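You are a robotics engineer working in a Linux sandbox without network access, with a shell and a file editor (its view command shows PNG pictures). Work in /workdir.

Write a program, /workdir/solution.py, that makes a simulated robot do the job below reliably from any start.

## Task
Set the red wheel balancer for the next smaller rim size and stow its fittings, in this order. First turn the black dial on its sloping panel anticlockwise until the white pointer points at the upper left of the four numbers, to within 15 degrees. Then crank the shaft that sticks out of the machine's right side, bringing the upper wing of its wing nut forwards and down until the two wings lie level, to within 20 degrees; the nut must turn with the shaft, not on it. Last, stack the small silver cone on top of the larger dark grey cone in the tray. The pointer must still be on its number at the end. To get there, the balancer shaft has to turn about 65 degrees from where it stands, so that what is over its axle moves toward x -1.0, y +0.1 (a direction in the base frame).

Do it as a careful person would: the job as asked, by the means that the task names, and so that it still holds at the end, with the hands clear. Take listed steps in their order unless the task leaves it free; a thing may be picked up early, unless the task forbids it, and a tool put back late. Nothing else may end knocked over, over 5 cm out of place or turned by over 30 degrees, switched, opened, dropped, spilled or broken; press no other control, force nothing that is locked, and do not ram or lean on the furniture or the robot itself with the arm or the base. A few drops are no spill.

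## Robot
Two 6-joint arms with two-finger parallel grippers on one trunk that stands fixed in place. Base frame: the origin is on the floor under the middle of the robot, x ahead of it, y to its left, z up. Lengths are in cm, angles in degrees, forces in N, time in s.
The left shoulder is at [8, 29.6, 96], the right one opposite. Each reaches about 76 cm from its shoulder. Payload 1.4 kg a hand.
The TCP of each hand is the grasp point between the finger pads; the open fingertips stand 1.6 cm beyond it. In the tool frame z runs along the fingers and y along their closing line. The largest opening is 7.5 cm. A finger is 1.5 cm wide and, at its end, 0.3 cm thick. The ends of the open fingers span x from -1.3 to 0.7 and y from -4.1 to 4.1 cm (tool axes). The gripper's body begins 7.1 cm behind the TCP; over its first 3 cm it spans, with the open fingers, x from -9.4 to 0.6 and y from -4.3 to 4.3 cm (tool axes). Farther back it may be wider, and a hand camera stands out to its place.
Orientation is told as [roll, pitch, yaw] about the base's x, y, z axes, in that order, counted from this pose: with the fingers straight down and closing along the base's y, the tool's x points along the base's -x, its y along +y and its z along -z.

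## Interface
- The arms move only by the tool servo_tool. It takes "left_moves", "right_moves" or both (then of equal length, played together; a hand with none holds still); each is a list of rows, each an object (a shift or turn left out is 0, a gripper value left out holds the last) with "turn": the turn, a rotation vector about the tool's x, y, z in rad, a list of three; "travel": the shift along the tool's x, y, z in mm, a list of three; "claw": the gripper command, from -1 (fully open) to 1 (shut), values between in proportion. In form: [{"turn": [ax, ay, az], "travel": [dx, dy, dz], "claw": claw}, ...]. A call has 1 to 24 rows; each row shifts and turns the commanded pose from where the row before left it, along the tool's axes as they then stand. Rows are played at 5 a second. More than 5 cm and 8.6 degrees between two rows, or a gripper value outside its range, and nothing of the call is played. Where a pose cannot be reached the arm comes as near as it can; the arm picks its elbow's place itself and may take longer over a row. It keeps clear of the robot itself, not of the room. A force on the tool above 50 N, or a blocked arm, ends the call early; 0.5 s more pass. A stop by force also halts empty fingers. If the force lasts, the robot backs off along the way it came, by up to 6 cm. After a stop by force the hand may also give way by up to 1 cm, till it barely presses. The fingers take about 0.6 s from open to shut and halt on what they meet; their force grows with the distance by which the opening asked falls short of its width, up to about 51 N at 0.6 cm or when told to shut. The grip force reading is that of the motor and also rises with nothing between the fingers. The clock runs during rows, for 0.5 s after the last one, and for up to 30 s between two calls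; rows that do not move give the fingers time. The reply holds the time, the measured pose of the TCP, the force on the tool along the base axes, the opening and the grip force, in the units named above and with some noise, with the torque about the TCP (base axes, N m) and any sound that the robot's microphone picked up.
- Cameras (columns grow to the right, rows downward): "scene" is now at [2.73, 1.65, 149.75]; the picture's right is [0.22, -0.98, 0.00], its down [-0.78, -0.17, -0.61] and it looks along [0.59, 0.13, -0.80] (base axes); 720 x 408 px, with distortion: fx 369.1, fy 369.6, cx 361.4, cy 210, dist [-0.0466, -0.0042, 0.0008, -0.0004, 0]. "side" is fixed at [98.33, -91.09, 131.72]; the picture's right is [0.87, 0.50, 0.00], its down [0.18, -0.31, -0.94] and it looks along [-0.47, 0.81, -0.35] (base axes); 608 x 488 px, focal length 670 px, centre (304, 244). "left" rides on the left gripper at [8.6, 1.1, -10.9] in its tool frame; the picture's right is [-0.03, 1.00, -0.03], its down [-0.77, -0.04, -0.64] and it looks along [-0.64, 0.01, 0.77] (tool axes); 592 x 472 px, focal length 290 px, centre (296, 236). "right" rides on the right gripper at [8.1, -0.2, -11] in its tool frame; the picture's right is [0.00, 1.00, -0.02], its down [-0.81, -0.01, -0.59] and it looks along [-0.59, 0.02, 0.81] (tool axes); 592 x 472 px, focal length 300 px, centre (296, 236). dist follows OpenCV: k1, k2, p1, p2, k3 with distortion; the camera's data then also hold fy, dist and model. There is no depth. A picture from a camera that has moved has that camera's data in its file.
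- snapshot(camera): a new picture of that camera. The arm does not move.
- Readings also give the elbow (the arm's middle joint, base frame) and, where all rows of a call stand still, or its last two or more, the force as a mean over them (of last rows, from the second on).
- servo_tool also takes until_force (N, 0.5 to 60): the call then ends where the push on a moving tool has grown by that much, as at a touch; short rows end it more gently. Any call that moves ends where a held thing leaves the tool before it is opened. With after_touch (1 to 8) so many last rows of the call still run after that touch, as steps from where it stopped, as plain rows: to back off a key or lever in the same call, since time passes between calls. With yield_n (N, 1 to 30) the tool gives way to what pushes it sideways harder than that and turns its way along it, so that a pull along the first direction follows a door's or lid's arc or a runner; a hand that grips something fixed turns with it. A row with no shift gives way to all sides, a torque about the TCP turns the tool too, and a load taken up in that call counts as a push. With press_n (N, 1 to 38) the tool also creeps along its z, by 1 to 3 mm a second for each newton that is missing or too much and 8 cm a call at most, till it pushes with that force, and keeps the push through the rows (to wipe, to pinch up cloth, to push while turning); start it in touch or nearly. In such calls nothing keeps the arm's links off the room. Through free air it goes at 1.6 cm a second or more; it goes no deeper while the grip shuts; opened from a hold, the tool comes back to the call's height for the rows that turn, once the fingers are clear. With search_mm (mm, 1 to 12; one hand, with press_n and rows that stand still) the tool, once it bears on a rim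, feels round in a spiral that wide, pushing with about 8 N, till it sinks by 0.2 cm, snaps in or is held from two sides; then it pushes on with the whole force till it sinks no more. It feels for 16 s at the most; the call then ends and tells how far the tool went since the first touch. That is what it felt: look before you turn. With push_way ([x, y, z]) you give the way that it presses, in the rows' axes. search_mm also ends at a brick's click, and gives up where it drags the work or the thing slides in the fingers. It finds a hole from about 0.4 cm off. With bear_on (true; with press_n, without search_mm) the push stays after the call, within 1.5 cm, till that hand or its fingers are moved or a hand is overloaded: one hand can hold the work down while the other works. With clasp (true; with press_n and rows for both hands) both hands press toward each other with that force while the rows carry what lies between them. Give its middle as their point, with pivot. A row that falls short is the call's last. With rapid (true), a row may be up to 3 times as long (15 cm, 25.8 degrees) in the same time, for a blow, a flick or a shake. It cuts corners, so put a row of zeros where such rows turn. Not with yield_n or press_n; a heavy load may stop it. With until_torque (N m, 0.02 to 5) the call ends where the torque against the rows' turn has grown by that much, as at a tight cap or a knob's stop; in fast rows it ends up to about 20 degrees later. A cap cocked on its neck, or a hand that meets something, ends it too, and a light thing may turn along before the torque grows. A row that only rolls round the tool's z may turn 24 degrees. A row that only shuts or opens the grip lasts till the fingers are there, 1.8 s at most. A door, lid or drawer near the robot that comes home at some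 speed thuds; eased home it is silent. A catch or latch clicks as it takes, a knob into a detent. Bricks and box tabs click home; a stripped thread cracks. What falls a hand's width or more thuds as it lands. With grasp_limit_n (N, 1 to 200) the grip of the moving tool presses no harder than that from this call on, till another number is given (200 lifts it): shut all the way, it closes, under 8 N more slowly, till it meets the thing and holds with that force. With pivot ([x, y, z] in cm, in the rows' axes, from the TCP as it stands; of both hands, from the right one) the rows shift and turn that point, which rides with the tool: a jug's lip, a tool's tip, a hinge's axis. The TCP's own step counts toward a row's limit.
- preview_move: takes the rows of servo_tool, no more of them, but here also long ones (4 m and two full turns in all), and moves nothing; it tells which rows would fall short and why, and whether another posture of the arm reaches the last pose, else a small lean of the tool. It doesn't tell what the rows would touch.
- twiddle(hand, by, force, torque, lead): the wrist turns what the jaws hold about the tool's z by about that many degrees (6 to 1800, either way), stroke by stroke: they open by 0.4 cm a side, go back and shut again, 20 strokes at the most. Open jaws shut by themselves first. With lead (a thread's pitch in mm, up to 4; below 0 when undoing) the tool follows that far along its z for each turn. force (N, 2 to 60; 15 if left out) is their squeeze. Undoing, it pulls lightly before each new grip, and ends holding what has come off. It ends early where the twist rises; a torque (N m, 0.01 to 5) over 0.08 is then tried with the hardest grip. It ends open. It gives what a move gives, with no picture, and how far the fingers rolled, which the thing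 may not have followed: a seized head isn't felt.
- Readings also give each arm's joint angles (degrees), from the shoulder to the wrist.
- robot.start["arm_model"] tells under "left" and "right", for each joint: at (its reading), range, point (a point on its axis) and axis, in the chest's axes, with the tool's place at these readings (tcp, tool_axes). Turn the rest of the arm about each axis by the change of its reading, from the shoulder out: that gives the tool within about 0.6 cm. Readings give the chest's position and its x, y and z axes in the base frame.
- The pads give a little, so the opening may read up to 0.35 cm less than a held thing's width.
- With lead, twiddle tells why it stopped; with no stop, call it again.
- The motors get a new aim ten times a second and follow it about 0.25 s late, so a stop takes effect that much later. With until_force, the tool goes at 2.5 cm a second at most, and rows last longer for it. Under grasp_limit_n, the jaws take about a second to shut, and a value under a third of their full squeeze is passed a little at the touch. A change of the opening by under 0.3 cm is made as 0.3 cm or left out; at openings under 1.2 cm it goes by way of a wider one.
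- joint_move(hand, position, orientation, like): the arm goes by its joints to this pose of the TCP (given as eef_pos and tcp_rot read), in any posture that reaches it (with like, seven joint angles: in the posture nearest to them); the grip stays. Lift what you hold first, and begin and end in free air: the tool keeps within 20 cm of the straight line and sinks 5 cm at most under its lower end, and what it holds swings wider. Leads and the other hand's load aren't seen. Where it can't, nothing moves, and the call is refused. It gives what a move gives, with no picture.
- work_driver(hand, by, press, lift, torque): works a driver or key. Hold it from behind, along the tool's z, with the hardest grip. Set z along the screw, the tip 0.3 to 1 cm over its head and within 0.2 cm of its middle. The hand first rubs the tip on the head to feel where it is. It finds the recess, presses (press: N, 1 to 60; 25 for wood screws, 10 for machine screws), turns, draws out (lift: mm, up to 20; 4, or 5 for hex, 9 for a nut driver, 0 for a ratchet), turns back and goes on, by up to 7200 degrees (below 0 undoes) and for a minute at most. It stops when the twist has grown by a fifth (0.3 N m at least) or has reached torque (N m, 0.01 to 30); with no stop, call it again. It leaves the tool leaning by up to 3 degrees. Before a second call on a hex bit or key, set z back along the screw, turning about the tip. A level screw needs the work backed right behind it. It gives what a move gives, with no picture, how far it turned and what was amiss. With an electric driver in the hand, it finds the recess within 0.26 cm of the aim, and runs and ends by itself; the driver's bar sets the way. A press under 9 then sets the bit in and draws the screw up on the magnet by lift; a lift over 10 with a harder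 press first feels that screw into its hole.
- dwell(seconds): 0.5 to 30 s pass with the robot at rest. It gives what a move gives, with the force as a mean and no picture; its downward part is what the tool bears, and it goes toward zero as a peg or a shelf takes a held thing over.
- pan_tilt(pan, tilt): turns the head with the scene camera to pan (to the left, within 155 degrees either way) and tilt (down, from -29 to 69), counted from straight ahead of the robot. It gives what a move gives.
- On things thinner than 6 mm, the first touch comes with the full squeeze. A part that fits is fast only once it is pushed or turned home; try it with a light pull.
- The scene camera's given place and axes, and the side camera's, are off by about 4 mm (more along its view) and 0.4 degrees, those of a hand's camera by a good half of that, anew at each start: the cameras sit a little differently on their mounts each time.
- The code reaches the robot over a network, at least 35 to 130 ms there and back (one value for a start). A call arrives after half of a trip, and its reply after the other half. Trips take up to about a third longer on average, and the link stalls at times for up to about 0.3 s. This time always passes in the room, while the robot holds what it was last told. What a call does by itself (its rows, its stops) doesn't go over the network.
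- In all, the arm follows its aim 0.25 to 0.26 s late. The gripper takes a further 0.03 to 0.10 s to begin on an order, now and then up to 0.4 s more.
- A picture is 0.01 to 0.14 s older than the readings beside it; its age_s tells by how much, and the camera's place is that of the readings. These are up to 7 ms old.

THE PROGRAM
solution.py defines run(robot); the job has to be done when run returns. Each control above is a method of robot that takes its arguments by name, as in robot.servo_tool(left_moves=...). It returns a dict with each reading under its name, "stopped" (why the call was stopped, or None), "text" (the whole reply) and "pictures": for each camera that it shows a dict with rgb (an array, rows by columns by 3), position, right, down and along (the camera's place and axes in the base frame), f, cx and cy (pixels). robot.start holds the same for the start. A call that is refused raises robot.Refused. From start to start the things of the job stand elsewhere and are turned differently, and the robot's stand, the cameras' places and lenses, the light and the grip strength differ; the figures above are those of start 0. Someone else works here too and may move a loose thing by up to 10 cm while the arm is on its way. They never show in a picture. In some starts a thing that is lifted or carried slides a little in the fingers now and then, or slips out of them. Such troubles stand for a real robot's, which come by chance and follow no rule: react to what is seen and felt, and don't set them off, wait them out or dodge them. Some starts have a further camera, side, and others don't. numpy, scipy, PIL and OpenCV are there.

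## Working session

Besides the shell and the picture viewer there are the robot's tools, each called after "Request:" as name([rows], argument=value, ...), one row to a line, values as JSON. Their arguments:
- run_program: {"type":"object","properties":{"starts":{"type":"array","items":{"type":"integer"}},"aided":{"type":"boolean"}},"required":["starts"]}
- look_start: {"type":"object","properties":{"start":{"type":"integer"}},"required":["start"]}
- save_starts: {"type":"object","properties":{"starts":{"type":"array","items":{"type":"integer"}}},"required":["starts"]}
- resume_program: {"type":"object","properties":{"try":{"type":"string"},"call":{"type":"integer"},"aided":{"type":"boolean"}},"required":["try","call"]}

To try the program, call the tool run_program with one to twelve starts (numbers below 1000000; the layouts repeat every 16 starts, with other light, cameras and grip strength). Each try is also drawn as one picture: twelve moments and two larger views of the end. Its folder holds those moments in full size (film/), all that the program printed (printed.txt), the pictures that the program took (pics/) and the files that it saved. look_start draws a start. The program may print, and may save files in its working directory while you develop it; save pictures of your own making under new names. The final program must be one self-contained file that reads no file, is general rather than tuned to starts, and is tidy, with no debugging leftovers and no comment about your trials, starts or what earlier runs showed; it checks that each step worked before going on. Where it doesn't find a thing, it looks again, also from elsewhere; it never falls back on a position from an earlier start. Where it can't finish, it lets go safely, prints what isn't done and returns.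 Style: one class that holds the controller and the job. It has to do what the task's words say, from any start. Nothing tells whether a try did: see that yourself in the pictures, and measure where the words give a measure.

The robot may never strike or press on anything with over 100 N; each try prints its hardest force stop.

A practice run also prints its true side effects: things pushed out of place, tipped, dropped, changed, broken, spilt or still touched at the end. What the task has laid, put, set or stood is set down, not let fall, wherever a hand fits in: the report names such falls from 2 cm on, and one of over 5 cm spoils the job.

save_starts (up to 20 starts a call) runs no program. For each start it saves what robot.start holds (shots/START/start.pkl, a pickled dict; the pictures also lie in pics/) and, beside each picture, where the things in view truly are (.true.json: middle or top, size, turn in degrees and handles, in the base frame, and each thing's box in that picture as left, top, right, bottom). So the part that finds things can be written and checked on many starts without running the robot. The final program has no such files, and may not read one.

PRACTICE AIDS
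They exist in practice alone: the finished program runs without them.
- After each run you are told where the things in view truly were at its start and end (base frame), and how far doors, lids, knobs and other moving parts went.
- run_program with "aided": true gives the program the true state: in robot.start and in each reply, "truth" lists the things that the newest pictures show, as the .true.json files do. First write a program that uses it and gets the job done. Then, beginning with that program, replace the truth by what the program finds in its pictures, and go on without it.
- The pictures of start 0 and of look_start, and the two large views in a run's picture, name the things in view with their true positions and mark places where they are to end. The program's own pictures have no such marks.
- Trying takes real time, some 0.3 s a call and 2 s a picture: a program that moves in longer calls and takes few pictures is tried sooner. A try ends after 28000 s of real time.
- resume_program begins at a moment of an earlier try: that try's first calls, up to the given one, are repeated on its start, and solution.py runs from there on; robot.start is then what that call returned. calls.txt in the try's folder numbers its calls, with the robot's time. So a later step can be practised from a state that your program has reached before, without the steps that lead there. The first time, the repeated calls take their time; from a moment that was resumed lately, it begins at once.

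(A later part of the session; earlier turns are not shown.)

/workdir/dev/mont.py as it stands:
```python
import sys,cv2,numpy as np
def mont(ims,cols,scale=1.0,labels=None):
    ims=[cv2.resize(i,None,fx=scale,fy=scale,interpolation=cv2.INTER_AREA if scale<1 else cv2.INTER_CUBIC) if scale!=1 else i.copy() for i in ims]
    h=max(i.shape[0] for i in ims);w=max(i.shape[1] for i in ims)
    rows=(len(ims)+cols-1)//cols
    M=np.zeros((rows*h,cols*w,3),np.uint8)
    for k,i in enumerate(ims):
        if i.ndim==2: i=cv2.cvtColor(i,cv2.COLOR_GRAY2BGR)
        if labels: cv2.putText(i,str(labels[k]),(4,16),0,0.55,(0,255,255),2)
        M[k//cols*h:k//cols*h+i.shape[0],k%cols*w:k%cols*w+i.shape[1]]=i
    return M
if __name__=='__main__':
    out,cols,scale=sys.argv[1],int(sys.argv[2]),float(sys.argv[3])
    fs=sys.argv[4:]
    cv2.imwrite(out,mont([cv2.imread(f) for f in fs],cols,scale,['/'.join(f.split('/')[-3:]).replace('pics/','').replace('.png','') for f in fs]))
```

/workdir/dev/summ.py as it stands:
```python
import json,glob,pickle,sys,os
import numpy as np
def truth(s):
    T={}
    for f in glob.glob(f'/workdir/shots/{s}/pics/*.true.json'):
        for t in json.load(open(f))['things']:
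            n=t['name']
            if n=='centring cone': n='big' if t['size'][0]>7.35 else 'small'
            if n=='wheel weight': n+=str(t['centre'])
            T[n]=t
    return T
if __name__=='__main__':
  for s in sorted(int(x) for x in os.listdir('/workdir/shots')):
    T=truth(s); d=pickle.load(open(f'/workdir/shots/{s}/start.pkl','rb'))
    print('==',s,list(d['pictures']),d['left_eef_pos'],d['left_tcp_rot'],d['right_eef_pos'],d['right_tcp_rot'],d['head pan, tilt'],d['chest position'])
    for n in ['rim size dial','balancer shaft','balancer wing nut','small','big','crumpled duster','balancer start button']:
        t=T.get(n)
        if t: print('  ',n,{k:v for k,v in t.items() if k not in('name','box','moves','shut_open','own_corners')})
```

```bash
cd /workdir; python3 dev/mont.py view/m1.png 2 1 shots/{1,4,6,7,8,10}/pics/000_scene.png;python3 dev/mont.py view/m2.png 2 1 shots/{11,12,13,15,16,17}/pics/000_scene.png; python3 - <<'E'
import pickle
for s in range(20):
    d=pickle.load(open(f'/workdir/shots/{s}/start.pkl','rb'))
    print(s,[(c,p['rgb'].shape[:2],p['f'],list(p['position']) if c in('scene',) else '', p.get('dist')) for c,p in d['pictures'].items() if c!='side'])
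E
```

```text
0 [('scene', (408, 720), 369.1, [np.float64(2.73), np.float64(1.65), np.float64(149.75)], array([-0.0466, -0.0042,  0.0008, -0.0004,  0.    ])), ('right', (472, 592), 299.9, '', None), ('left', (472, 592), 290.5, '', None)]
1 [('scene', (408, 720), 342.7, [np.float64(3.0), np.float64(2.35), np.float64(150.38)], array([-0.0898, -0.0011, -0.0016, -0.0007,  0.    ])), ('right', (472, 592), 309.6, '', None), ('left', (472, 592), 350.3, '', None)]
2 [('scene', (408, 720), 335.0, [np.float64(2.44), np.float64(2.29), np.float64(149.61)], array([-0.053 , -0.0118, -0.0015,  0.0011,  0.    ])), ('right', (472, 592), 321.9, '', None), ('left', (472, 592), 321.0, '', None)]
3 [('scene', (408, 720), 291.6, [np.float64(2.2), np.float64(-2.7), np.float64(149.5)], array([-0.1095,  0.0455, -0.0013,  0.001 ,  0.    ])), ('right', (472, 592), 299.8, '', None), ('left', (472, 592), 351.7, '', None)]
4 [('scene', (408, 720), 348.8, [np.float64(2.22), np.float64(-0.15), np.float64(148.94)], array([-0.1093,  0.0179, -0.    ,  0.0018,  0.    ])), ('right', (472, 592), 356.5, '', None), ('left', (472, 592), 330.9, '', None)]
5 [('scene', (408, 720), 297.0, [np.float64(3.46), np.float64(-0.09), np.float64(150.56)], array([-0.0749,  0.0199, -0.0004,  0.0008,  0.    ])), ('right', (472, 592), 284.1, '', None), ('left', (472, 592), 334.6, '', None)]
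6 [('scene', (408, 720), 330.0, [np.float64(3.72), np.float64(-0.16), np.float64(150.28)], array([-0.0574,  0.0247,  0.0015,  0.0012,  0.    ])), ('right', (472, 592), 286.6, '', None), ('left', (472, 592), 294.7, '', None)]
7 [('scene', (408, 720), 279.2, [np.float64(2.35), np.float64(-0.95), np.float64(149.15)], array([-0.0626,  0.0311, -0.0027, -0.0011,  0.    ])), ('right', (472, 592), 288.8, '', None), ('left', (472, 592), 338.6, '', None)]
8 [('scene', (408, 720), 309.5, [np.float64(2.03), np.float64(-1.39), np.float64(148.9)], array([-0.0976,  0.0375, -0.0013,  0.0013,  0.    ])), ('right', (472, 592), 299.9, '', None), ('left', (472, 592), 281.6, '', None)]
9 [('scene', (408, 720), 356.7, [np.float64(1.55), np.float64(-1.39), np.float64(148.45)], array([-0.1034,  0.0223, -0.0005,  0.001 ,  0.    ])), ('right', (472, 592), 313.9, '', None), ('left', (472, 592), 337.4, '', None)]
10 [('scene', (408, 720), 374.0, [np.float64(3.18), np.float64(-0.55), np.float64(149.89)], array([-0.1192,  0.0342,  0.0008, -0.0017,  0.    ])), ('right', (472, 592), 352.7, '', None), ('left', (472, 592), 304.9, '', None)]
11 [('scene', (408, 720), 273.5, [np.float64(3.16), np.float64(2.5), np.float64(150.71)], array([-0.0473,  0.0321, -0.0011, -0.0021,  0.    ])), ('right', (472, 592), 297.4, '', None), ('left', (472, 592), 284.8, '', None)]
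12 [('scene', (408, 720), 323.9, [np.float64(3.45), np.float64(-0.34), np.float64(150.54)], array([-0.0421, -0.0023,  0.0021,  0.001 ,  0.    ])), ('right', (472, 592), 303.2, '', None), ('left', (472, 592), 280.9, '', None)]
13 [('scene', (408, 720), 331.8, [np.float64(2.68), np.float64(2.87), np.float64(150.18)], array([-0.0674, -0.0044,  0.0012, -0.0026,  0.    ])), ('right', (472, 592), 334.8, '', None), ('left', (472, 592), 341.2, '', None)]
14 [('scene', (408, 720), 260.4, [np.float64(-0.17), np.float64(-6.1), np.float64(149.79)], array([-0.0433,  0.023 , -0.0012, -0.0017,  0.    ])), ('right', (472, 592), 328.9, '', None), ('left', (472, 592), 282.0, '', None)]
15 [('scene', (408, 720), 333.8, [np.float64(2.25), np.float64(0.62), np.float64(149.01)], array([-0.0668,  0.0079, -0.0008, -0.0005,  0.    ])), ('right', (472, 592), 351.1, '', None), ('left', (472, 592), 333.1, '', None)]
16 [('scene', (408, 720), 365.9, [np.float64(1.55), np.float64(-1.08), np.float64(148.39)], array([-0.0771,  0.0133, -0.0005, -0.0007,  0.    ])), ('right', (472, 592), 322.6, '', None), ('left', (472, 592), 283.8, '', None)]
17 [('scene', (408, 720), 408.0, [np.float64(3.26), np.float64(0.65), np.float64(150.27)], array([-0.1204,  0.0131,  0.0006, -0.0014,  0.    ])), ('right', (472, 592), 348.4, '', None), ('left', (472, 592), 322.6, '', None)]
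18 [('scene', (408, 720), 288.1, [np.float64(2.44), np.float64(1.85), np.float64(149.46)], array([-0.0461,  0.0057, -0.0015,  0.0008,  0.    ])), ('right', (472, 592), 347.9, '', None), ('left', (472, 592), 313.8, '', None)]
19 [('scene', (408, 720), 337.1, [np.float64(2.19), np.float64(-2.22), np.float64(149.3)], array([-0.0614,  0.0065, -0.0008,  0.0019,  0.    ])), ('right', (472, 592), 336.5, '', None), ('left', (472, 592), 344.4, '', None)]
```

View /workdir/view/m1.png

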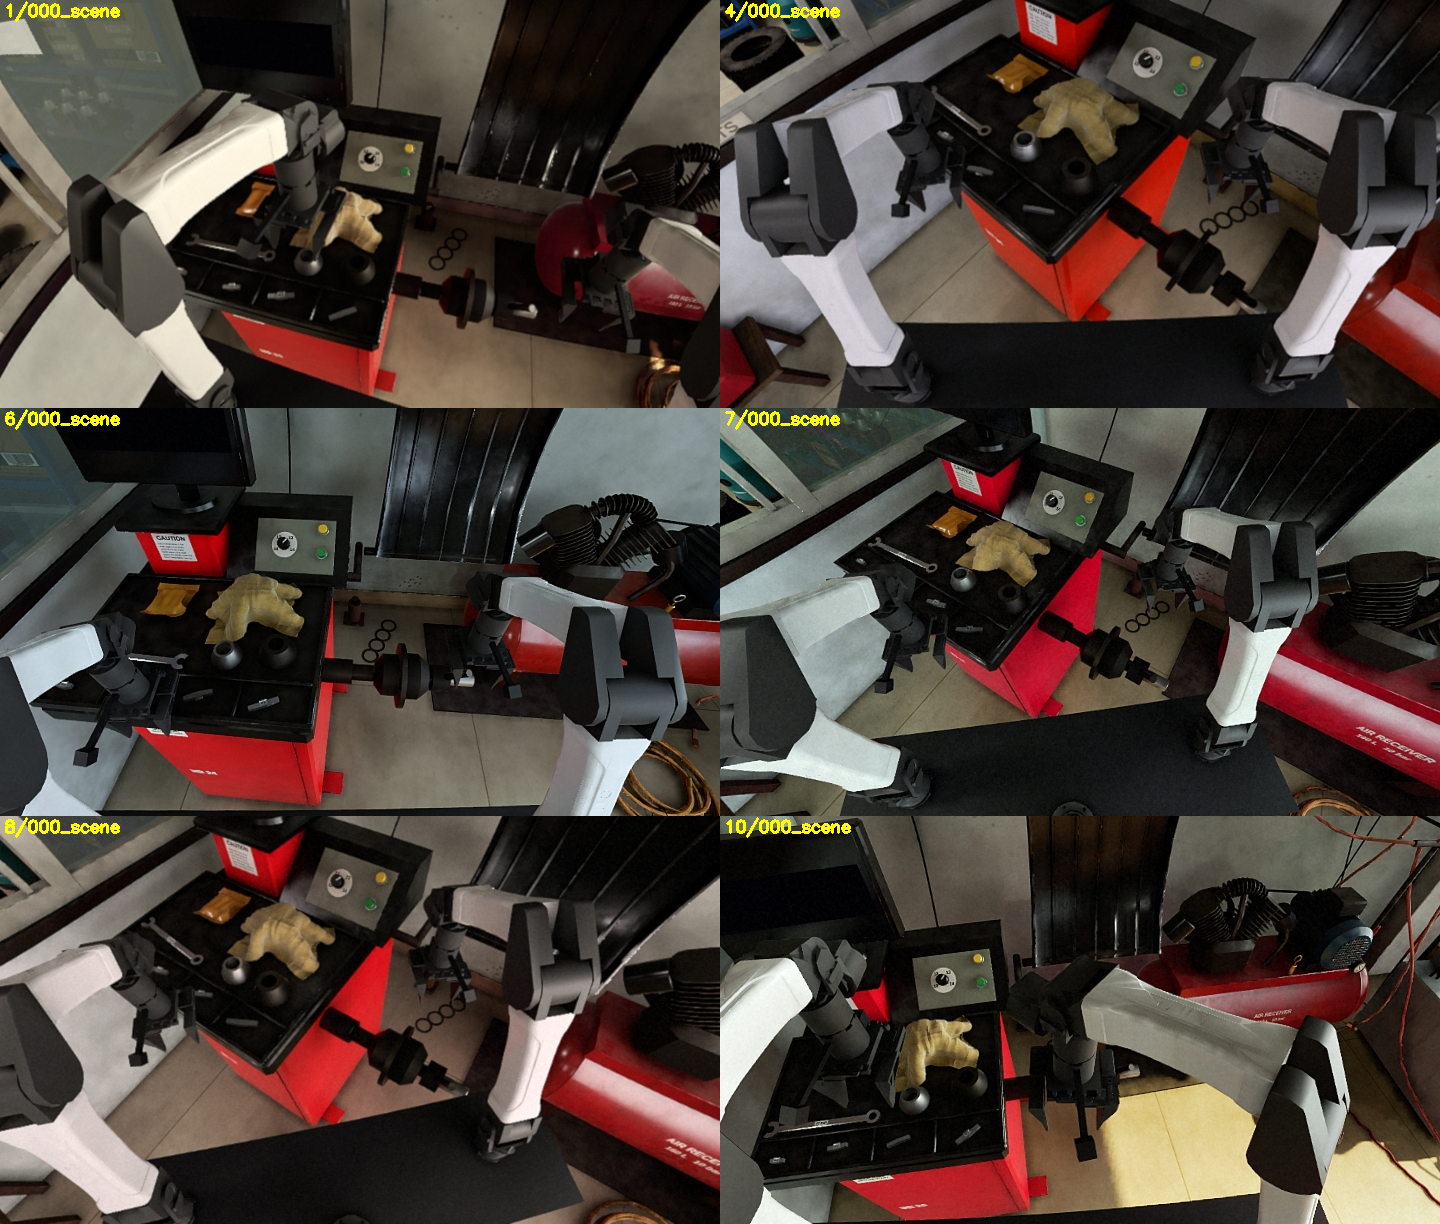

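```bash
cd /workdir; cat > dev/kin.py <<'E'
import numpy as np, pickle
from scipy.spatial.transform import Rotation as Rot
from scipy.optimize import least_squares
def unit(v):
    v=np.asarray(v,float); return v/np.linalg.norm(v)
def rot(axis,deg):
    x,y,z=axis; a=np.radians(deg); c,s=np.cos(a),np.sin(a); C=1-c
    return np.array([[c+x*x*C,x*y*C-z*s,x*z*C+y*s],[y*x*C+z*s,c+y*y*C,y*z*C-x*s],[z*x*C-y*s,z*y*C+x*s,c+z*z*C]])
class Arm:
    def __init__(s,start,side):
        m=start['arm_model'][side]; I=[0,1,3,4,5,6]
        c=np.array(start['chest position']); A=np.array(start['chest axes']).T
        s.at=np.array(m['at'])[I]; s.rng=np.array(m['range'])[I]
        s.pt=np.array(m['point'])[I]@A.T+c; s.ax=np.array([unit(a) for a in np.array(m['axis'])[I]@A.T])
        s.tcp=A@np.array(m['tcp'])+c; s.R=Rot.from_matrix(A@np.array(m['tool_axes']).T).as_matrix()
    def fk(s,q,full=False):
        R=np.eye(3);t=np.zeros(3);P=[];A=[]
        for i in range(6):
            P.append(R@s.pt[i]+t);A.append(R@s.ax[i])
            r=rot(s.ax[i],q[i]-s.at[i]); t=t+R@(s.pt[i]-r@s.pt[i]); R=R@r
        if full: return R@s.tcp+t,R@s.R,np.array(P),np.array(A)
        return R@s.tcp+t,R@s.R
E
python3 - <<'E'
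import sys; sys.path.insert(0,'/workdir/dev')
from kin import *
from summ import truth
np.set_printoptions(precision=2,suppress=True,linewidth=200)
for s in (0,5):
  d=pickle.load(open(f'/workdir/shots/{s}/start.pkl','rb'))
  for side in('left','right'):
    a=Arm(d,side)
    p,R,P,A=a.fk([0,0,90,0,90,0],True)
    print(side,p,'\n',R,'\n',np.c_[P,A])
for s in range(16):
    T=truth(s); out=[]
    for n,p in (('dial',T['rim size dial']['centre']),('big',T['big']['centre']),('small',T.get('small',{'centre':[0,0,0]})['centre'])):
        p=np.array(p)
        out.append((n,[round(float(np.hypot(np.hypot(p[0]-6,p[1]-y)-2,p[2]-96)),1) for y in(30,-30)]))
    print(s,out)
E
```

```text
left [ 56.54  29.99 124.03] 
 [[-0.  0.  1.]
 [-0.  1. -0.]
 [-1. -0. -0.]] 
 [[  6.01  30.    91.94   0.     0.    -1.  ]
 [  8.01  30.    96.03   0.     1.     0.  ]
 [  8.    30.   122.43   0.     1.     0.  ]
 [ 32.51  29.99 128.43   0.     1.    -0.  ]
 [ 39.91  29.99 132.38  -0.     0.     1.  ]
 [ 43.44  29.99 128.44  -1.     0.     0.  ]]
right [ 56.52 -30.02 124.04] 
 [[-0.  0.  1.]
 [-0.  1. -0.]
 [-1. -0. -0.]] 
 [[  5.99 -30.    91.94   0.     0.     1.  ]
 [  8.   -29.99  96.03   0.     1.     0.  ]
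 [  7.99 -30.   122.43   0.     1.    -0.  ]
 [ 32.49 -30.   128.43   0.     1.    -0.  ]
 [ 39.9  -30.01 132.38  -0.     0.    -1.  ]
 [ 43.42 -30.01 128.44   1.    -0.    -0.  ]]
left [ 56.53  30.01 124.  ] 
 [[ 0.  0.  1.]
 [ 0.  1. -0.]
 [-1.  0.  0.]] 
 [[  5.99  30.01  91.91   0.     0.    -1.  ]
 [  7.99  30.01  96.    -0.     1.     0.  ]
 [  7.99  30.01 122.4   -0.     1.    -0.  ]
 [ 32.49  30.   128.41  -0.     1.    -0.  ]
 [ 39.89  30.01 132.35  -0.    -0.     1.  ]
 [ 43.42  30.01 128.41  -1.     0.    -0.  ]]
right [ 56.52 -29.99 124.  ] 
 [[-0. -0.  1.]
 [ 0.  1.  0.]
 [-1.  0. -0.]] 
 [[  5.99 -29.99  91.91   0.     0.     1.  ]
 [  7.99 -29.99  96.    -0.     1.     0.  ]
 [  7.99 -29.99 122.4   -0.     1.    -0.  ]
 [ 32.5  -29.98 128.4   -0.     1.    -0.  ]
 [ 39.89 -29.99 132.34  -0.    -0.    -1.  ]
 [ 43.43 -29.99 128.39   1.     0.    -0.  ]]
0 [('dial', [63.9, 79.6]), ('big', [37.8, 53.7]), ('small', [34.8, 66.3])]
1 [('dial', [66.3, 84.3]), ('big', [39.3, 58.9]), ('small', [35.7, 67.5])]
2 [('dial', [72.8, 94.8]), ('big', [40.3, 68.1]), ('small', [100.2, 100.2])]
3 [('dial', [78.6, 69.4]), ('big', [44.9, 51.3]), ('small', [47.7, 64.5])]
4 [('dial', [81.5, 69.5]), ('big', [47.6, 49.6]), ('small', [50.3, 63.7])]
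5 [('dial', [75.8, 79.5]), ('big', [49.6, 52.5]), ('small', [100.2, 100.2])]
6 [('dial', [74.8, 85.6]), ('big', [43.8, 59.1]), ('small', [40.3, 67.6])]
7 [('dial', [77.7, 74.4]), ('big', [44.3, 55.5]), ('small', [48.6, 71.1])]
8 [('dial', [80.9, 70.8]), ('big', [46.7, 55.8]), ('small', [50.9, 67.2])]
9 [('dial', [76.1, 76.1]), ('big', [51.1, 70.5]), ('small', [56.9, 80.6])]
10 [('dial', [67.4, 89.2]), ('big', [43.1, 64.9]), ('small', [39.3, 72.8])]
11 [('dial', [75.2, 93.1]), ('big', [48.2, 63.1]), ('small', [40.2, 70.9])]
12 [('dial', [74.4, 84.5]), ('big', [47.5, 53.9]), ('small', [39.5, 63.8])]
13 [('dial', [73.5, 91.2]), ('big', [48.6, 63.5]), ('small', [43.3, 72.4])]
14 [('dial', [89.6, 60.5]), ('big', [59.3, 35.5]), ('small', [100.2, 100.2])]
15 [('dial', [68.9, 78.4]), ('big', [41.7, 55.3]), ('small', [39.1, 63.4])]
```

```bash
cd /workdir; python3 - <<'E'
import cv2,sys
sys.path.insert(0,'dev')
from mont import mont
a=cv2.imread('shots/14/pics/000_side.png')[215:335,120:280]
b=cv2.imread('shots/3/pics/000_side.png')[190:310,360:520]
c=cv2.imread('shots/14/pics/000_side.png')[330:450,260:420]
d=cv2.imread('shots/9/pics/000_side.png')[220:340,290:450]
cv2.imwrite('view/m1.png',mont([a,b,c,d],2,4))
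E
```

```text
(no output)
```

View /workdir/view/m1.png

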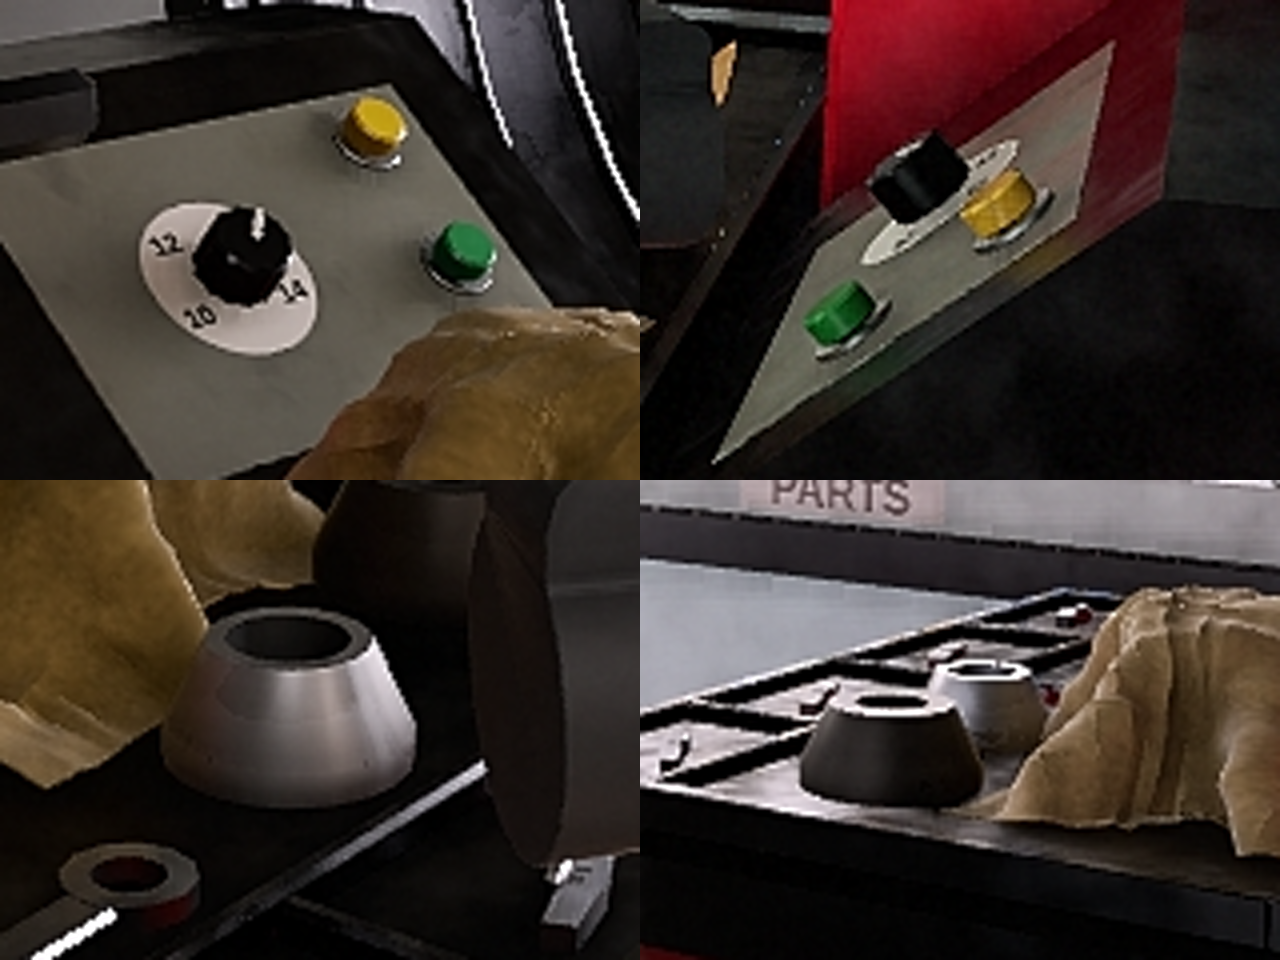

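```bash
cd /workdir; cat > solution.py <<'E'
import os,sys,time
import numpy as np
def run(robot):
    print(os.getcwd(),os.listdir('.'),os.path.exists('/workdir/dev/kin.py'),sys.version,os.cpu_count())
    print([x for x in dir(robot) if not x.startswith('_')])
    def show(tag,r): print(tag,r['time'],r['left_eef_pos'],r['left_tcp_rot'],r['left_ft_force'],r['left_joint angles'],r['left_gripper_width'],r['left_finger_force'],r['stopped'],list(r['pictures']))
    r=robot.servo_tool(left_moves=[{}]); print(r['text']); print(list(r))
    for i in range(2): show('zero',robot.servo_tool(left_moves=[{}]))
    for i in range(3): show('fwd',robot.servo_tool(left_moves=[{'travel':[-40,0,0]}]))
    for i in range(2): show('zero',robot.servo_tool(left_moves=[{}]))
    for i in range(5): show('y2',robot.servo_tool(left_moves=[{'travel':[0,2,0]}]))
    for i in range(5): show('y-2',robot.servo_tool(left_moves=[{'travel':[0,-2,0]}]))
    for i in range(5): show('z2',robot.servo_tool(left_moves=[{'travel':[0,0,2]}]))
    for i in range(5): show('z-2',robot.servo_tool(left_moves=[{'travel':[0,0,-2]}]))
    for i in range(3): show('back',robot.servo_tool(left_moves=[{'travel':[40,0,0]}]))
    show('claw',robot.servo_tool(left_moves=[{'claw':0}]))
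    r=robot.snapshot(camera='left'); print(r['text'],list(r))
    show('claw',robot.servo_tool(left_moves=[{'claw':1}]))
    r=robot.snapshot(camera='left')
    print(robot.preview_move(left_moves=[{'travel':[-500,0,0]}])['text'])
    r=robot.joint_move(hand='left',position=[30,45,108],orientation=[0,-20,30]); print(r['text'])
    r=robot.joint_move(hand='right',position=[25,-50,108],orientation=[0,-20,-45]); print(r['text'])
    r=robot.pan_tilt(pan=10,tilt=52); print(r['text'],list(r['pictures']))
    r=robot.snapshot(camera='scene')
    r=robot.joint_move(hand='left',position=[60,20,102],orientation=[0,-45,-5]); show('jm',r)
    show('claw',robot.servo_tool(left_moves=[{'claw':-1}]))
    r=robot.snapshot(camera='left'); print(r.get('truth'))
    r=robot.snapshot(camera='side')
    r=robot.snapshot(camera='scene')
E
```

```text
(no output)
```

Request:
run_program(starts=[0], aided=true)

```text
start 0: the program ran to its end; ended at 34 s after 45 calls; force stops 0; side effects: none; picture: runs/002_start0/film.png
truly, at the start (base frame, cm): rim size dial middle [70.3, 19.2, 86.3], turned to 160.0 degrees (shut 0.0, open 240.0); balancer shaft middle [44.6, -12.2, 65.4], turned to 25.0 degrees (shut 0.0, open 360.0); centring cone middle [39.2, 27.6, 80.8], turned -93.0 degrees; centring cone middle [38.4, 12.7, 81.0], turned 82.0 degrees; wheel weight middle [30.3, 30.3, 79.6], turned 104.0 degrees; wheel weight middle [30.2, 17.1, 79.6], turned -62.0 degrees; crumpled duster middle [52.1, 24.0, 82.0], its own corners [[42.3, 33.5, 79.3], [44.5, 13.3, 79.3], [61.9, 15.4, 80.6], [58.8, 35.6, 79.3]], 53% lying open; wheel weight middle [30.6, 44.3, 79.6], turned -83.0 degrees; spanner middle [38.0, 48.2, 79.5], turned -94.0 degrees; weights bag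 middle [54.4, 44.9, 80.4]; wheel weight middle [30.6, 57.4, 79.6], turned -95.0 degrees; balancer wing nut middle [44.1, -21.8, 65.4], turned to -0.0 degrees (shut 0.0, open 180.0); balancer start button middle [68.6, 9.3, 84.7], slid to -0.0 (shut 0.0, open 0.6)
truly, at the end (base frame, cm): rim size dial middle [70.3, 19.2, 86.3], turned to 160.0 degrees (shut 0.0, open 240.0); balancer shaft middle [44.6, -12.2, 65.4], turned to 25.0 degrees (shut 0.0, open 360.0); centring cone middle [39.2, 27.6, 80.8], turned -93.0 degrees; centring cone middle [38.4, 12.7, 81.0], turned 82.0 degrees; balancer calibrate button middle [73.3, 9.0, 89.0], slid to -0.0 (shut 0.0, open 0.6); crumpled duster middle [52.1, 24.0, 82.0], its own corners [[42.3, 33.5, 79.3], [44.5, 13.3, 79.3], [61.9, 15.4, 80.6], [58.8, 35.6, 79.3]], 53% lying open; balancer start button middle [68.6, 9.3, 84.7], slid to -0.0 (shut 0.0, open 0.6); weights bag middle [54.4, 44.9, 80.4]; wheel weight middle [30.2, 17.1, 79.6], turned -62.0 degrees; wheel weight middle [30.3, 30.3, 79.6], turned 104.0 degrees; spanner middle [38.0, 48.2, 79.5], turned -94.0 degrees; wheel weight middle [30.6, 44.3, 79.6], turned -83.0 degrees
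truly, parts that move: rim size dial turns from 0 (shut) to 240 (open) degrees: 160 at the start, 160 to 160 on the way, 160 at the end; balancer shaft turns from 0 (shut) to 360 (open) degrees: 25 at the start, 25 to 25 on the way, 25 at the end; balancer wing nut turns from 0 (shut) to 180 (open) degrees: -0 at the start, -0 to -0 on the way, -0 at the end; balancer start button slides from 0 (shut) to 6 (open) mm: -0 at the start, -0 to -0 on the way, -0 at the end; balancer calibrate button slides from 0 (shut) to 6 (open) mm: -0 at the start, -0 to -0 on the way, -0 at the end
er_force: 0.0
right_joint angles: [-46.3, -3.3, 0.0, 84.5, 79.2, 89.6, -1.5]
right_elbow: [6.3, -30.3, 122.39]
chest position: [-0.0, -0.0, 96.03]
chest axes: [[1.0, 0.0, 0.0], [0.0, 1.0, 0.0], [0.0, 0.0, 1.0]]
head pan, tilt: [10.0, 51.9] []
jm 32.9 [59.75, 19.67, 102.11] [0.2, -45.0, -5.7] [-6.7, 0.6, -4.7] [11.9, 31.9, 0.0, 63.1, 40.1, 94.6, 4.4] 0.0 39.8 None []
claw 34.2 [59.81, 19.84, 102.15] [0.2, -45.1, -5.5] [-5.6, 1.1, -2.5] [11.7, 32.0, 0.0, 63.0, 40.1, 94.6, 4.4] 7.42 0.1 None []
[{'name': 'rim size dial', 'centre': [70.3, 19.2, 86.3], 'handles': [[70.2, 19.2, 86.4]], 'moves': 'turns', 'axis': [0.67, -0.04, -0.74], 'pivot': [71.1, 19.2, 85.4], 'now': 160.0, 'shut_open': [0.0, 240.0]}, {'name': 'balancer shaft', 'centre': [44.6, -12.2, 65.4], 'moves': 'turns', 'axis': [-0.06, -1.0, 0.0], 'pivot': [44.6, -12.7, 65.4], 'now': 25.0, 'shut_open': [0.0, 360.0]}, {'name': 'centring cone', 'centre': [39.2, 27.6, 80.8], 'size': [6.6, 6.6, 3.2], 'yaw': -93.0, 'tilt': 0, 'foot_top_z': [79.2, 82.4]}, {'name': 'centring cone', 'centre': [38.4, 12.7, 81.0], 'size': [8.1, 8.1, 3.7], 'yaw': 82.0, 'tilt': 0, 'foot_top_z': [79.2, 82.9]}, {'name': 'balancer calibrate button', 'centre': [73.3, 9.0, 89.0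], 'handles': [[72.9, 9.1, 89.4]], 'moves': 'slides', 'axis': [0.67, -0.04, -0.74], 'now': -0.0, 'shut_open': [0.0, 0.6]}, {'name': 'crumpled duster', 'centre': [52.1, 24.0, 82.0], 'corners': [[61.9, 15.4, 80.6], [58.8, 35.6, 79.3], [42.3, 33.5, 79.3], [44.5, 13.3, 79.3]], 'top_z': 87.1, 'own_corners': [[42.3, 33.5, 79.3], [44.5, 13.3, 79.3], [61.9, 15.4, 80.6], [58.8, 35.6, 79.3]], 'lies_open': 0.53}, {'name': 'balancer start button', 'centre': [68.6, 9.3, 84.7], 'handles': [[68.2, 9.3, 85.1]], 'moves': 'slides', 'axis': [0.67, -0.04, -0.74], 'now': -0.0, 'shut_open': [0.0, 0.6]}, {'name': 'weights bag', 'centre': [54.4, 44.9, 80.4], 'corners': [[59.8, 39.4, 81.1], [60.5, 49.7, 81.2], [49.0, 50.5, 80.7], [48.4, 40.1, 81.0]], 'top_z': 81.8}, {'name': 'wheel weight', 'centre': [30.2, 17.1, 79.6], 'size': [5.9, 1.1, 0.8], 'yaw': -62.0, 'tilt': 0, 'foot_top_z': [79.2, 80.0]}, {'name': 'wheel weight', 'centre': [30.3, 30.3, 79.6], 'size': [5.6, 1.2, 0.8], 'yaw': 104.0, 'tilt': 180, 'foot_top_z': [79.2, 80.0]}, {'name': 'spanner', 'centre': [38.0, 48.2, 79.5], 'size': [26.6, 4.1, 0.7], 'yaw': -94.0, 'tilt': 0, 'foot_top_z': [79.2, 79.8]}, {'name': 'wheel weight', 'centre': [30.6, 44.3, 79.6], 'size': [4.0, 1.1, 0.8], 'yaw': -83.0, 'tilt': 0, 'foot_top_z': [79.2, 80.0]}]
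```

```bash
cd /workdir/runs/002_start0; ls . pics; head -c 11000 printed.txt | cut -c1-420 | grep -v -E '^(right_|chest|head)'; head -5 calls.txt
```

```text
.:
calls.txt
film
film.png
pics
printed.txt
solution.py

pics:
000_left.json
000_left.png
000_right.json
000_right.png
000_scene.json
000_scene.png
000_side.json
000_side.png
037_left.json
037_left.png
039_left.json
039_left.png
045_scene.json
045_scene.png
048_left.json
048_left.png
049_side.json
049_side.png
050_scene.json
050_scene.png
/workdir/runs/002_start0 ['.link', 'solution.py', 'printed.txt', 'pics'] True 3.13.15 (main, Aug  5 2026, 12:25:43) [GCC 15.3.0] 2
['Refused', 'start']
time: 0.9
left_eef_pos: [30.93, 24.55, 102.8]
left_tcp_rot: [-0.3, -0.2, 0.0]
left_ft_force: [-0.4, -0.2, -0.4]
left_mean force: [0.21, 0.08, 0.11]
left_ft_torque: [0.03, -0.02, -0.03]
left_gripper_width: 7.5
left_finger_force: 0.1
left_joint angles: [10.4, 6.3, 0.0, 86.9, 86.5, 89.7, 10.3]
left_elbow: [10.8, 29.1, 122.2]
left joints allow a turn about the tool's z of: [130.0, -110.0]
['stopped', 'text', 'time', 'left_eef_pos', 'left_tcp_rot', 'left_ft_force', 'left_mean force', 'left_ft_torque', 'left_gripper_width', 'left_finger_force', 'left_joint angles', 'left_elbow', 'right_eef_pos', 'right_tcp_rot', 'right_ft_force', 'right_mean force', 'right_ft_torque', 'right_gripper_width', 'right_finger_force', 'right_joint angles', 'right_elbow', "left joints allow a turn about the tool's z of", 'ches
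zero 1.7 [30.93, 24.55, 102.8] [-0.3, -0.2, 0.0] [-0.3, 0.4, -0.3] [10.4, 6.3, 0.0, 86.9, 86.5, 89.7, 10.3] 7.5 0.0 None []
zero 2.5 [30.93, 24.55, 102.8] [-0.3, -0.2, 0.0] [0.4, 0.7, -0.9] [10.4, 6.3, 0.0, 86.9, 86.5, 89.7, 10.3] 7.5 0.1 None []
fwd 3.3 [34.78, 24.47, 102.73] [-0.4, -0.7, 0.0] [-1.6, -1.6, -1.4] [9.3, 14.5, 0.0, 77.2, 87.5, 89.7, 9.3] 7.5 0.1 None []
fwd 4.1 [34.81, 24.46, 102.72] [-0.4, -0.8, 0.0] [-4.7, -0.9, -2.7] [9.4, 14.6, 0.0, 77.2, 87.4, 89.7, 9.3] 7.5 0.1 None []
fwd 4.9 [35.65, 24.45, 102.55] [-0.4, -0.9, 0.1] [-3.7, 0.6, -1.4] [9.1, 16.4, 0.0, 75.2, 87.4, 89.7, 9.2] 7.5 0.1 None []
zero 5.7 [35.65, 24.45, 102.55] [-0.4, -0.9, 0.1] [-3.8, 0.1, -2.8] [9.1, 16.4, 0.0, 75.2, 87.4, 89.7, 9.2] 7.5 0.1 None []
zero 6.5 [35.65, 24.45, 102.55] [-0.4, -0.9, 0.1] [-2.7, 1.0, -2.5] [9.1, 16.4, 0.0, 75.2, 87.4, 89.7, 9.2] 7.5 0.0 None []
y2 7.3 [35.69, 24.58, 102.54] [-0.4, -0.9, 0.1] [-3.4, 0.9, -2.3] [8.9, 16.4, 0.0, 75.2, 87.4, 89.7, 9.0] 7.5 0.1 None []
y2 8.1 [35.71, 24.79, 102.56] [-0.4, -0.9, 0.1] [-3.9, 0.2, -2.6] [8.6, 16.4, 0.0, 75.2, 87.4, 89.7, 8.7] 7.5 0.1 None []
y2 8.9 [35.75, 24.9, 102.56] [-0.4, -1.0, 0.1] [-0.5, -1.2, -0.1] [8.4, 16.3, 0.0, 75.2, 87.4, 89.7, 8.5] 7.5 0.0 None []
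y2 9.8 [35.74, 25.1, 102.58] [-0.4, -1.0, 0.1] [-3.9, -0.1, -2.3] [8.1, 16.4, 0.0, 75.2, 87.5, 89.7, 8.1] 7.5 0.1 None []
y2 10.5 [35.78, 25.34, 102.57] [-0.4, -1.0, 0.1] [-2.2, -0.5, -0.6] [7.7, 16.3, 0.0, 75.2, 87.4, 89.7, 7.8] 7.5 0.0 None []
y-2 11.3 [35.78, 25.24, 102.56] [-0.4, -1.0, 0.0] [-2.0, 0.1, -1.8] [7.8, 16.3, 0.0, 75.2, 87.5, 89.7, 7.8] 7.5 0.2 None []
y-2 12.2 [35.76, 25.16, 102.57] [-0.4, -1.0, -0.1] [-3.7, 1.8, -1.9] [8.0, 16.4, 0.0, 75.2, 87.5, 89.7, 7.9] 7.5 0.0 None []
y-2 12.9 [35.79, 25.05, 102.57] [-0.4, -1.0, -0.1] [-4.2, 2.5, -2.6] [8.1, 16.4, 0.0, 75.1, 87.5, 89.7, 8.0] 7.5 0.1 None []
y-2 13.8 [35.8, 24.82, 102.63] [-0.4, -1.1, -0.2] [-4.1, 1.3, -2.2] [8.5, 16.4, 0.0, 74.9, 87.5, 89.7, 8.3] 7.5 0.0 None []
y-2 14.6 [35.81, 24.63, 102.61] [-0.4, -1.1, -0.2] [-2.7, 1.1, -0.9] [8.8, 16.5, 0.0, 74.9, 87.4, 89.7, 8.6] 7.5 0.0 None []
z2 15.3 [35.83, 24.59, 102.59] [-0.4, -1.1, -0.1] [-1.3, 0.7, -0.4] [8.9, 16.5, 0.0, 74.9, 87.4, 89.7, 8.7] 7.5 0.0 None []
z2 16.1 [35.79, 24.54, 102.4] [-0.4, -1.0, -0.1] [-0.8, 0.6, 0.1] [8.9, 16.5, 0.0, 75.4, 87.1, 89.7, 8.8] 7.5 0.0 None []
z2 16.9 [35.82, 24.56, 102.21] [-0.4, -0.9, -0.1] [1.3, -0.8, 2.0] [8.9, 16.5, 0.0, 75.8, 86.7, 89.7, 8.8] 7.5 0.2 None []
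z2 17.8 [35.77, 24.58, 101.87] [-0.4, -0.7, -0.1] [4.1, 0.2, 2.2] [8.9, 16.5, 0.0, 76.7, 86.0, 89.7, 8.8] 7.5 0.0 None []
z2 18.6 [35.8, 24.59, 101.62] [-0.4, -0.7, -0.1] [3.6, 0.6, 1.7] [8.9, 16.5, 0.0, 77.3, 85.5, 89.7, 8.8] 7.5 0.0 None []
z-2 19.4 [35.77, 24.59, 101.62] [-0.4, -0.6, -0.1] [-0.7, 0.6, -0.6] [8.9, 16.5, 0.0, 77.3, 85.6, 89.7, 8.8] 7.5 0.1 None []
z-2 20.2 [35.8, 24.52, 101.83] [-0.4, -0.7, -0.1] [-4.2, 1.4, -2.2] [8.9, 16.5, 0.0, 76.8, 85.9, 89.7, 8.9] 7.5 0.1 None []
z-2 21.0 [35.8, 24.53, 102.06] [-0.4, -0.8, -0.1] [-2.9, 0.8, -1.9] [9.0, 16.5, 0.0, 76.2, 86.4, 89.7, 8.9] 7.5 0.1 None []
z-2 21.8 [35.77, 24.53, 102.32] [-0.4, -0.9, -0.1] [-3.0, 1.7, -2.6] [9.0, 16.5, 0.0, 75.6, 87.0, 89.7, 8.9] 7.5 0.0 None []
z-2 22.6 [35.75, 24.52, 102.51] [-0.4, -0.9, -0.1] [-3.0, 0.5, -3.0] [9.0, 16.5, 0.0, 75.2, 87.3, 89.7, 8.9] 7.5 0.1 None []
back 23.4 [31.88, 24.48, 102.53] [-0.3, -0.4, -0.1] [5.0, 0.4, 4.0] [10.2, 8.2, 0.0, 85.5, 85.9, 89.7, 10.1] 7.5 0.1 None []
back 24.2 [27.86, 24.48, 102.43] [-0.4, -0.5, -0.1] [3.7, -0.4, 3.3] [11.7, -0.6, 0.0, 95.0, 85.0, 89.7, 11.6] 7.5 0.1 None []
back 25.0 [23.97, 24.41, 102.48] [-0.5, -0.8, 0.0] [3.4, 0.9, 2.6] [13.8, -9.0, 0.0, 102.5, 85.6, 89.7, 13.8] 7.5 0.0 None []
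claw 26.0 [23.96, 24.42, 102.47] [-0.5, -0.7, 0.0] [1.6, 1.0, 2.5] [13.7, -9.0, 0.0, 102.5, 85.6, 89.7, 13.7] 3.79 0.0 None []
taken ['stopped', 'text', 'taken', 'truth', 'pictures']
claw 27.1 [23.89, 24.46, 102.4] [-0.5, -0.6, 0.0] [2.2, 0.7, 1.9] [13.8, -9.0, 0.0, 102.7, 85.6, 89.7, 13.7] 0.0 39.3 None []
left hand would fall short: row 1 (row 1: joint 4 at its end (1 is at the shoulder); short by 37.1 cm and 0.0 degrees; no clear posture reaches the last pose from here)
time: 28.6
left_eef_pos: [29.93, 44.84, 107.86]
left_tcp_rot: [0.2, -19.8, 30.0]
left_ft_force: [-1.7, -1.7, -2.4]
left_ft_torque: [-0.03, 0.01, 0.01]
left_gripper_width: 0.0
left_finger_force: 39.0
left_joint angles: [-31.8, -2.6, 0.0, 83.9, 78.8, 89.6, -1.6]
left_elbow: [6.69, 30.4, 122.41]
time: 30.4
left_eef_pos: [29.92, 44.85, 107.86]
left_tcp_rot: [0.2, -19.8, 30.1]
left_ft_force: [-1.3, -1.8, -2.8]
left_ft_torque: [0.02, -0.04, 0.03]
left_gripper_width: 0.0
left_finger_force: 40.1
left_joint angles: [-31.8, -2.5, 0.0, 84.0, 78.8, 89.6, -1.6]
left_elbow: [6.69, 30.4, 122.41]
time: 31.5
left_eef_pos: [29.92, 44.85, 107.86]
left_tcp_rot: [0.2, -19.8, 30.1]
left_ft_force: [-1.7, -2.0, -2.8]
left_ft_torque: [0.01, -0.02, 0.03]
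left_gripper_width: 0.0
left_finger_force: 39.2
left_joint angles: [-31.8, -2.5, 0.0, 84.0, 78.8, 89.6, -1.6]
left_elbow: [6.69, 30.4, 122.41]
jm 32.9 [59.75, 19.67, 102.11] [0.2, -45.0, -5.7] [-6.7, 0.6, -4.7] [11.9, 31.9, 0.0, 63.1, 40.1, 94.6, 4.4] 0.0 39.8 None []
claw 34.2 [59.81, 19.84, 102.15] [0.2, -45.1, -5.5] [-5.6, 1.1, -2.5] [11.7, 32.0, 0.0, 63.0, 40.1, 94.6, 4.4] 7.42 0.1 None []
[{'name': 'rim size dial', 'centre': [70.3, 19.2, 86.3], 'handles': [[70.2, 19.2, 86.4]], 'moves': 'turns', 'axis': [0.67, -0.04, -0.74], 'pivot': [71.1, 19.2, 85.4], 'now': 160.0, 'shut_open': [0.0, 240.0]}, {'name': 'balancer shaft', 'centre': [44.6, -12.2, 65.4], 'moves': 'turns', 'axis': [-0.06, -1.0, 0.0], 'pivot': [44.6, -12.7, 65.4], 'now': 25.0, 'shut_open': [0.0, 360.0]}, {'name': 'centring cone', 'centre': 
1 0.9 s servo_tool
2 1.7 s servo_tool
3 2.5 s servo_tool
4 3.3 s servo_tool
5 4.1 s servo_tool
```

```bash
cd /workdir; python3 dev/mont.py view/m1.png 2 1 runs/002_start0/pics/{039_left,048_left,049_side,045_scene}.png
```

```text
(no output)
```

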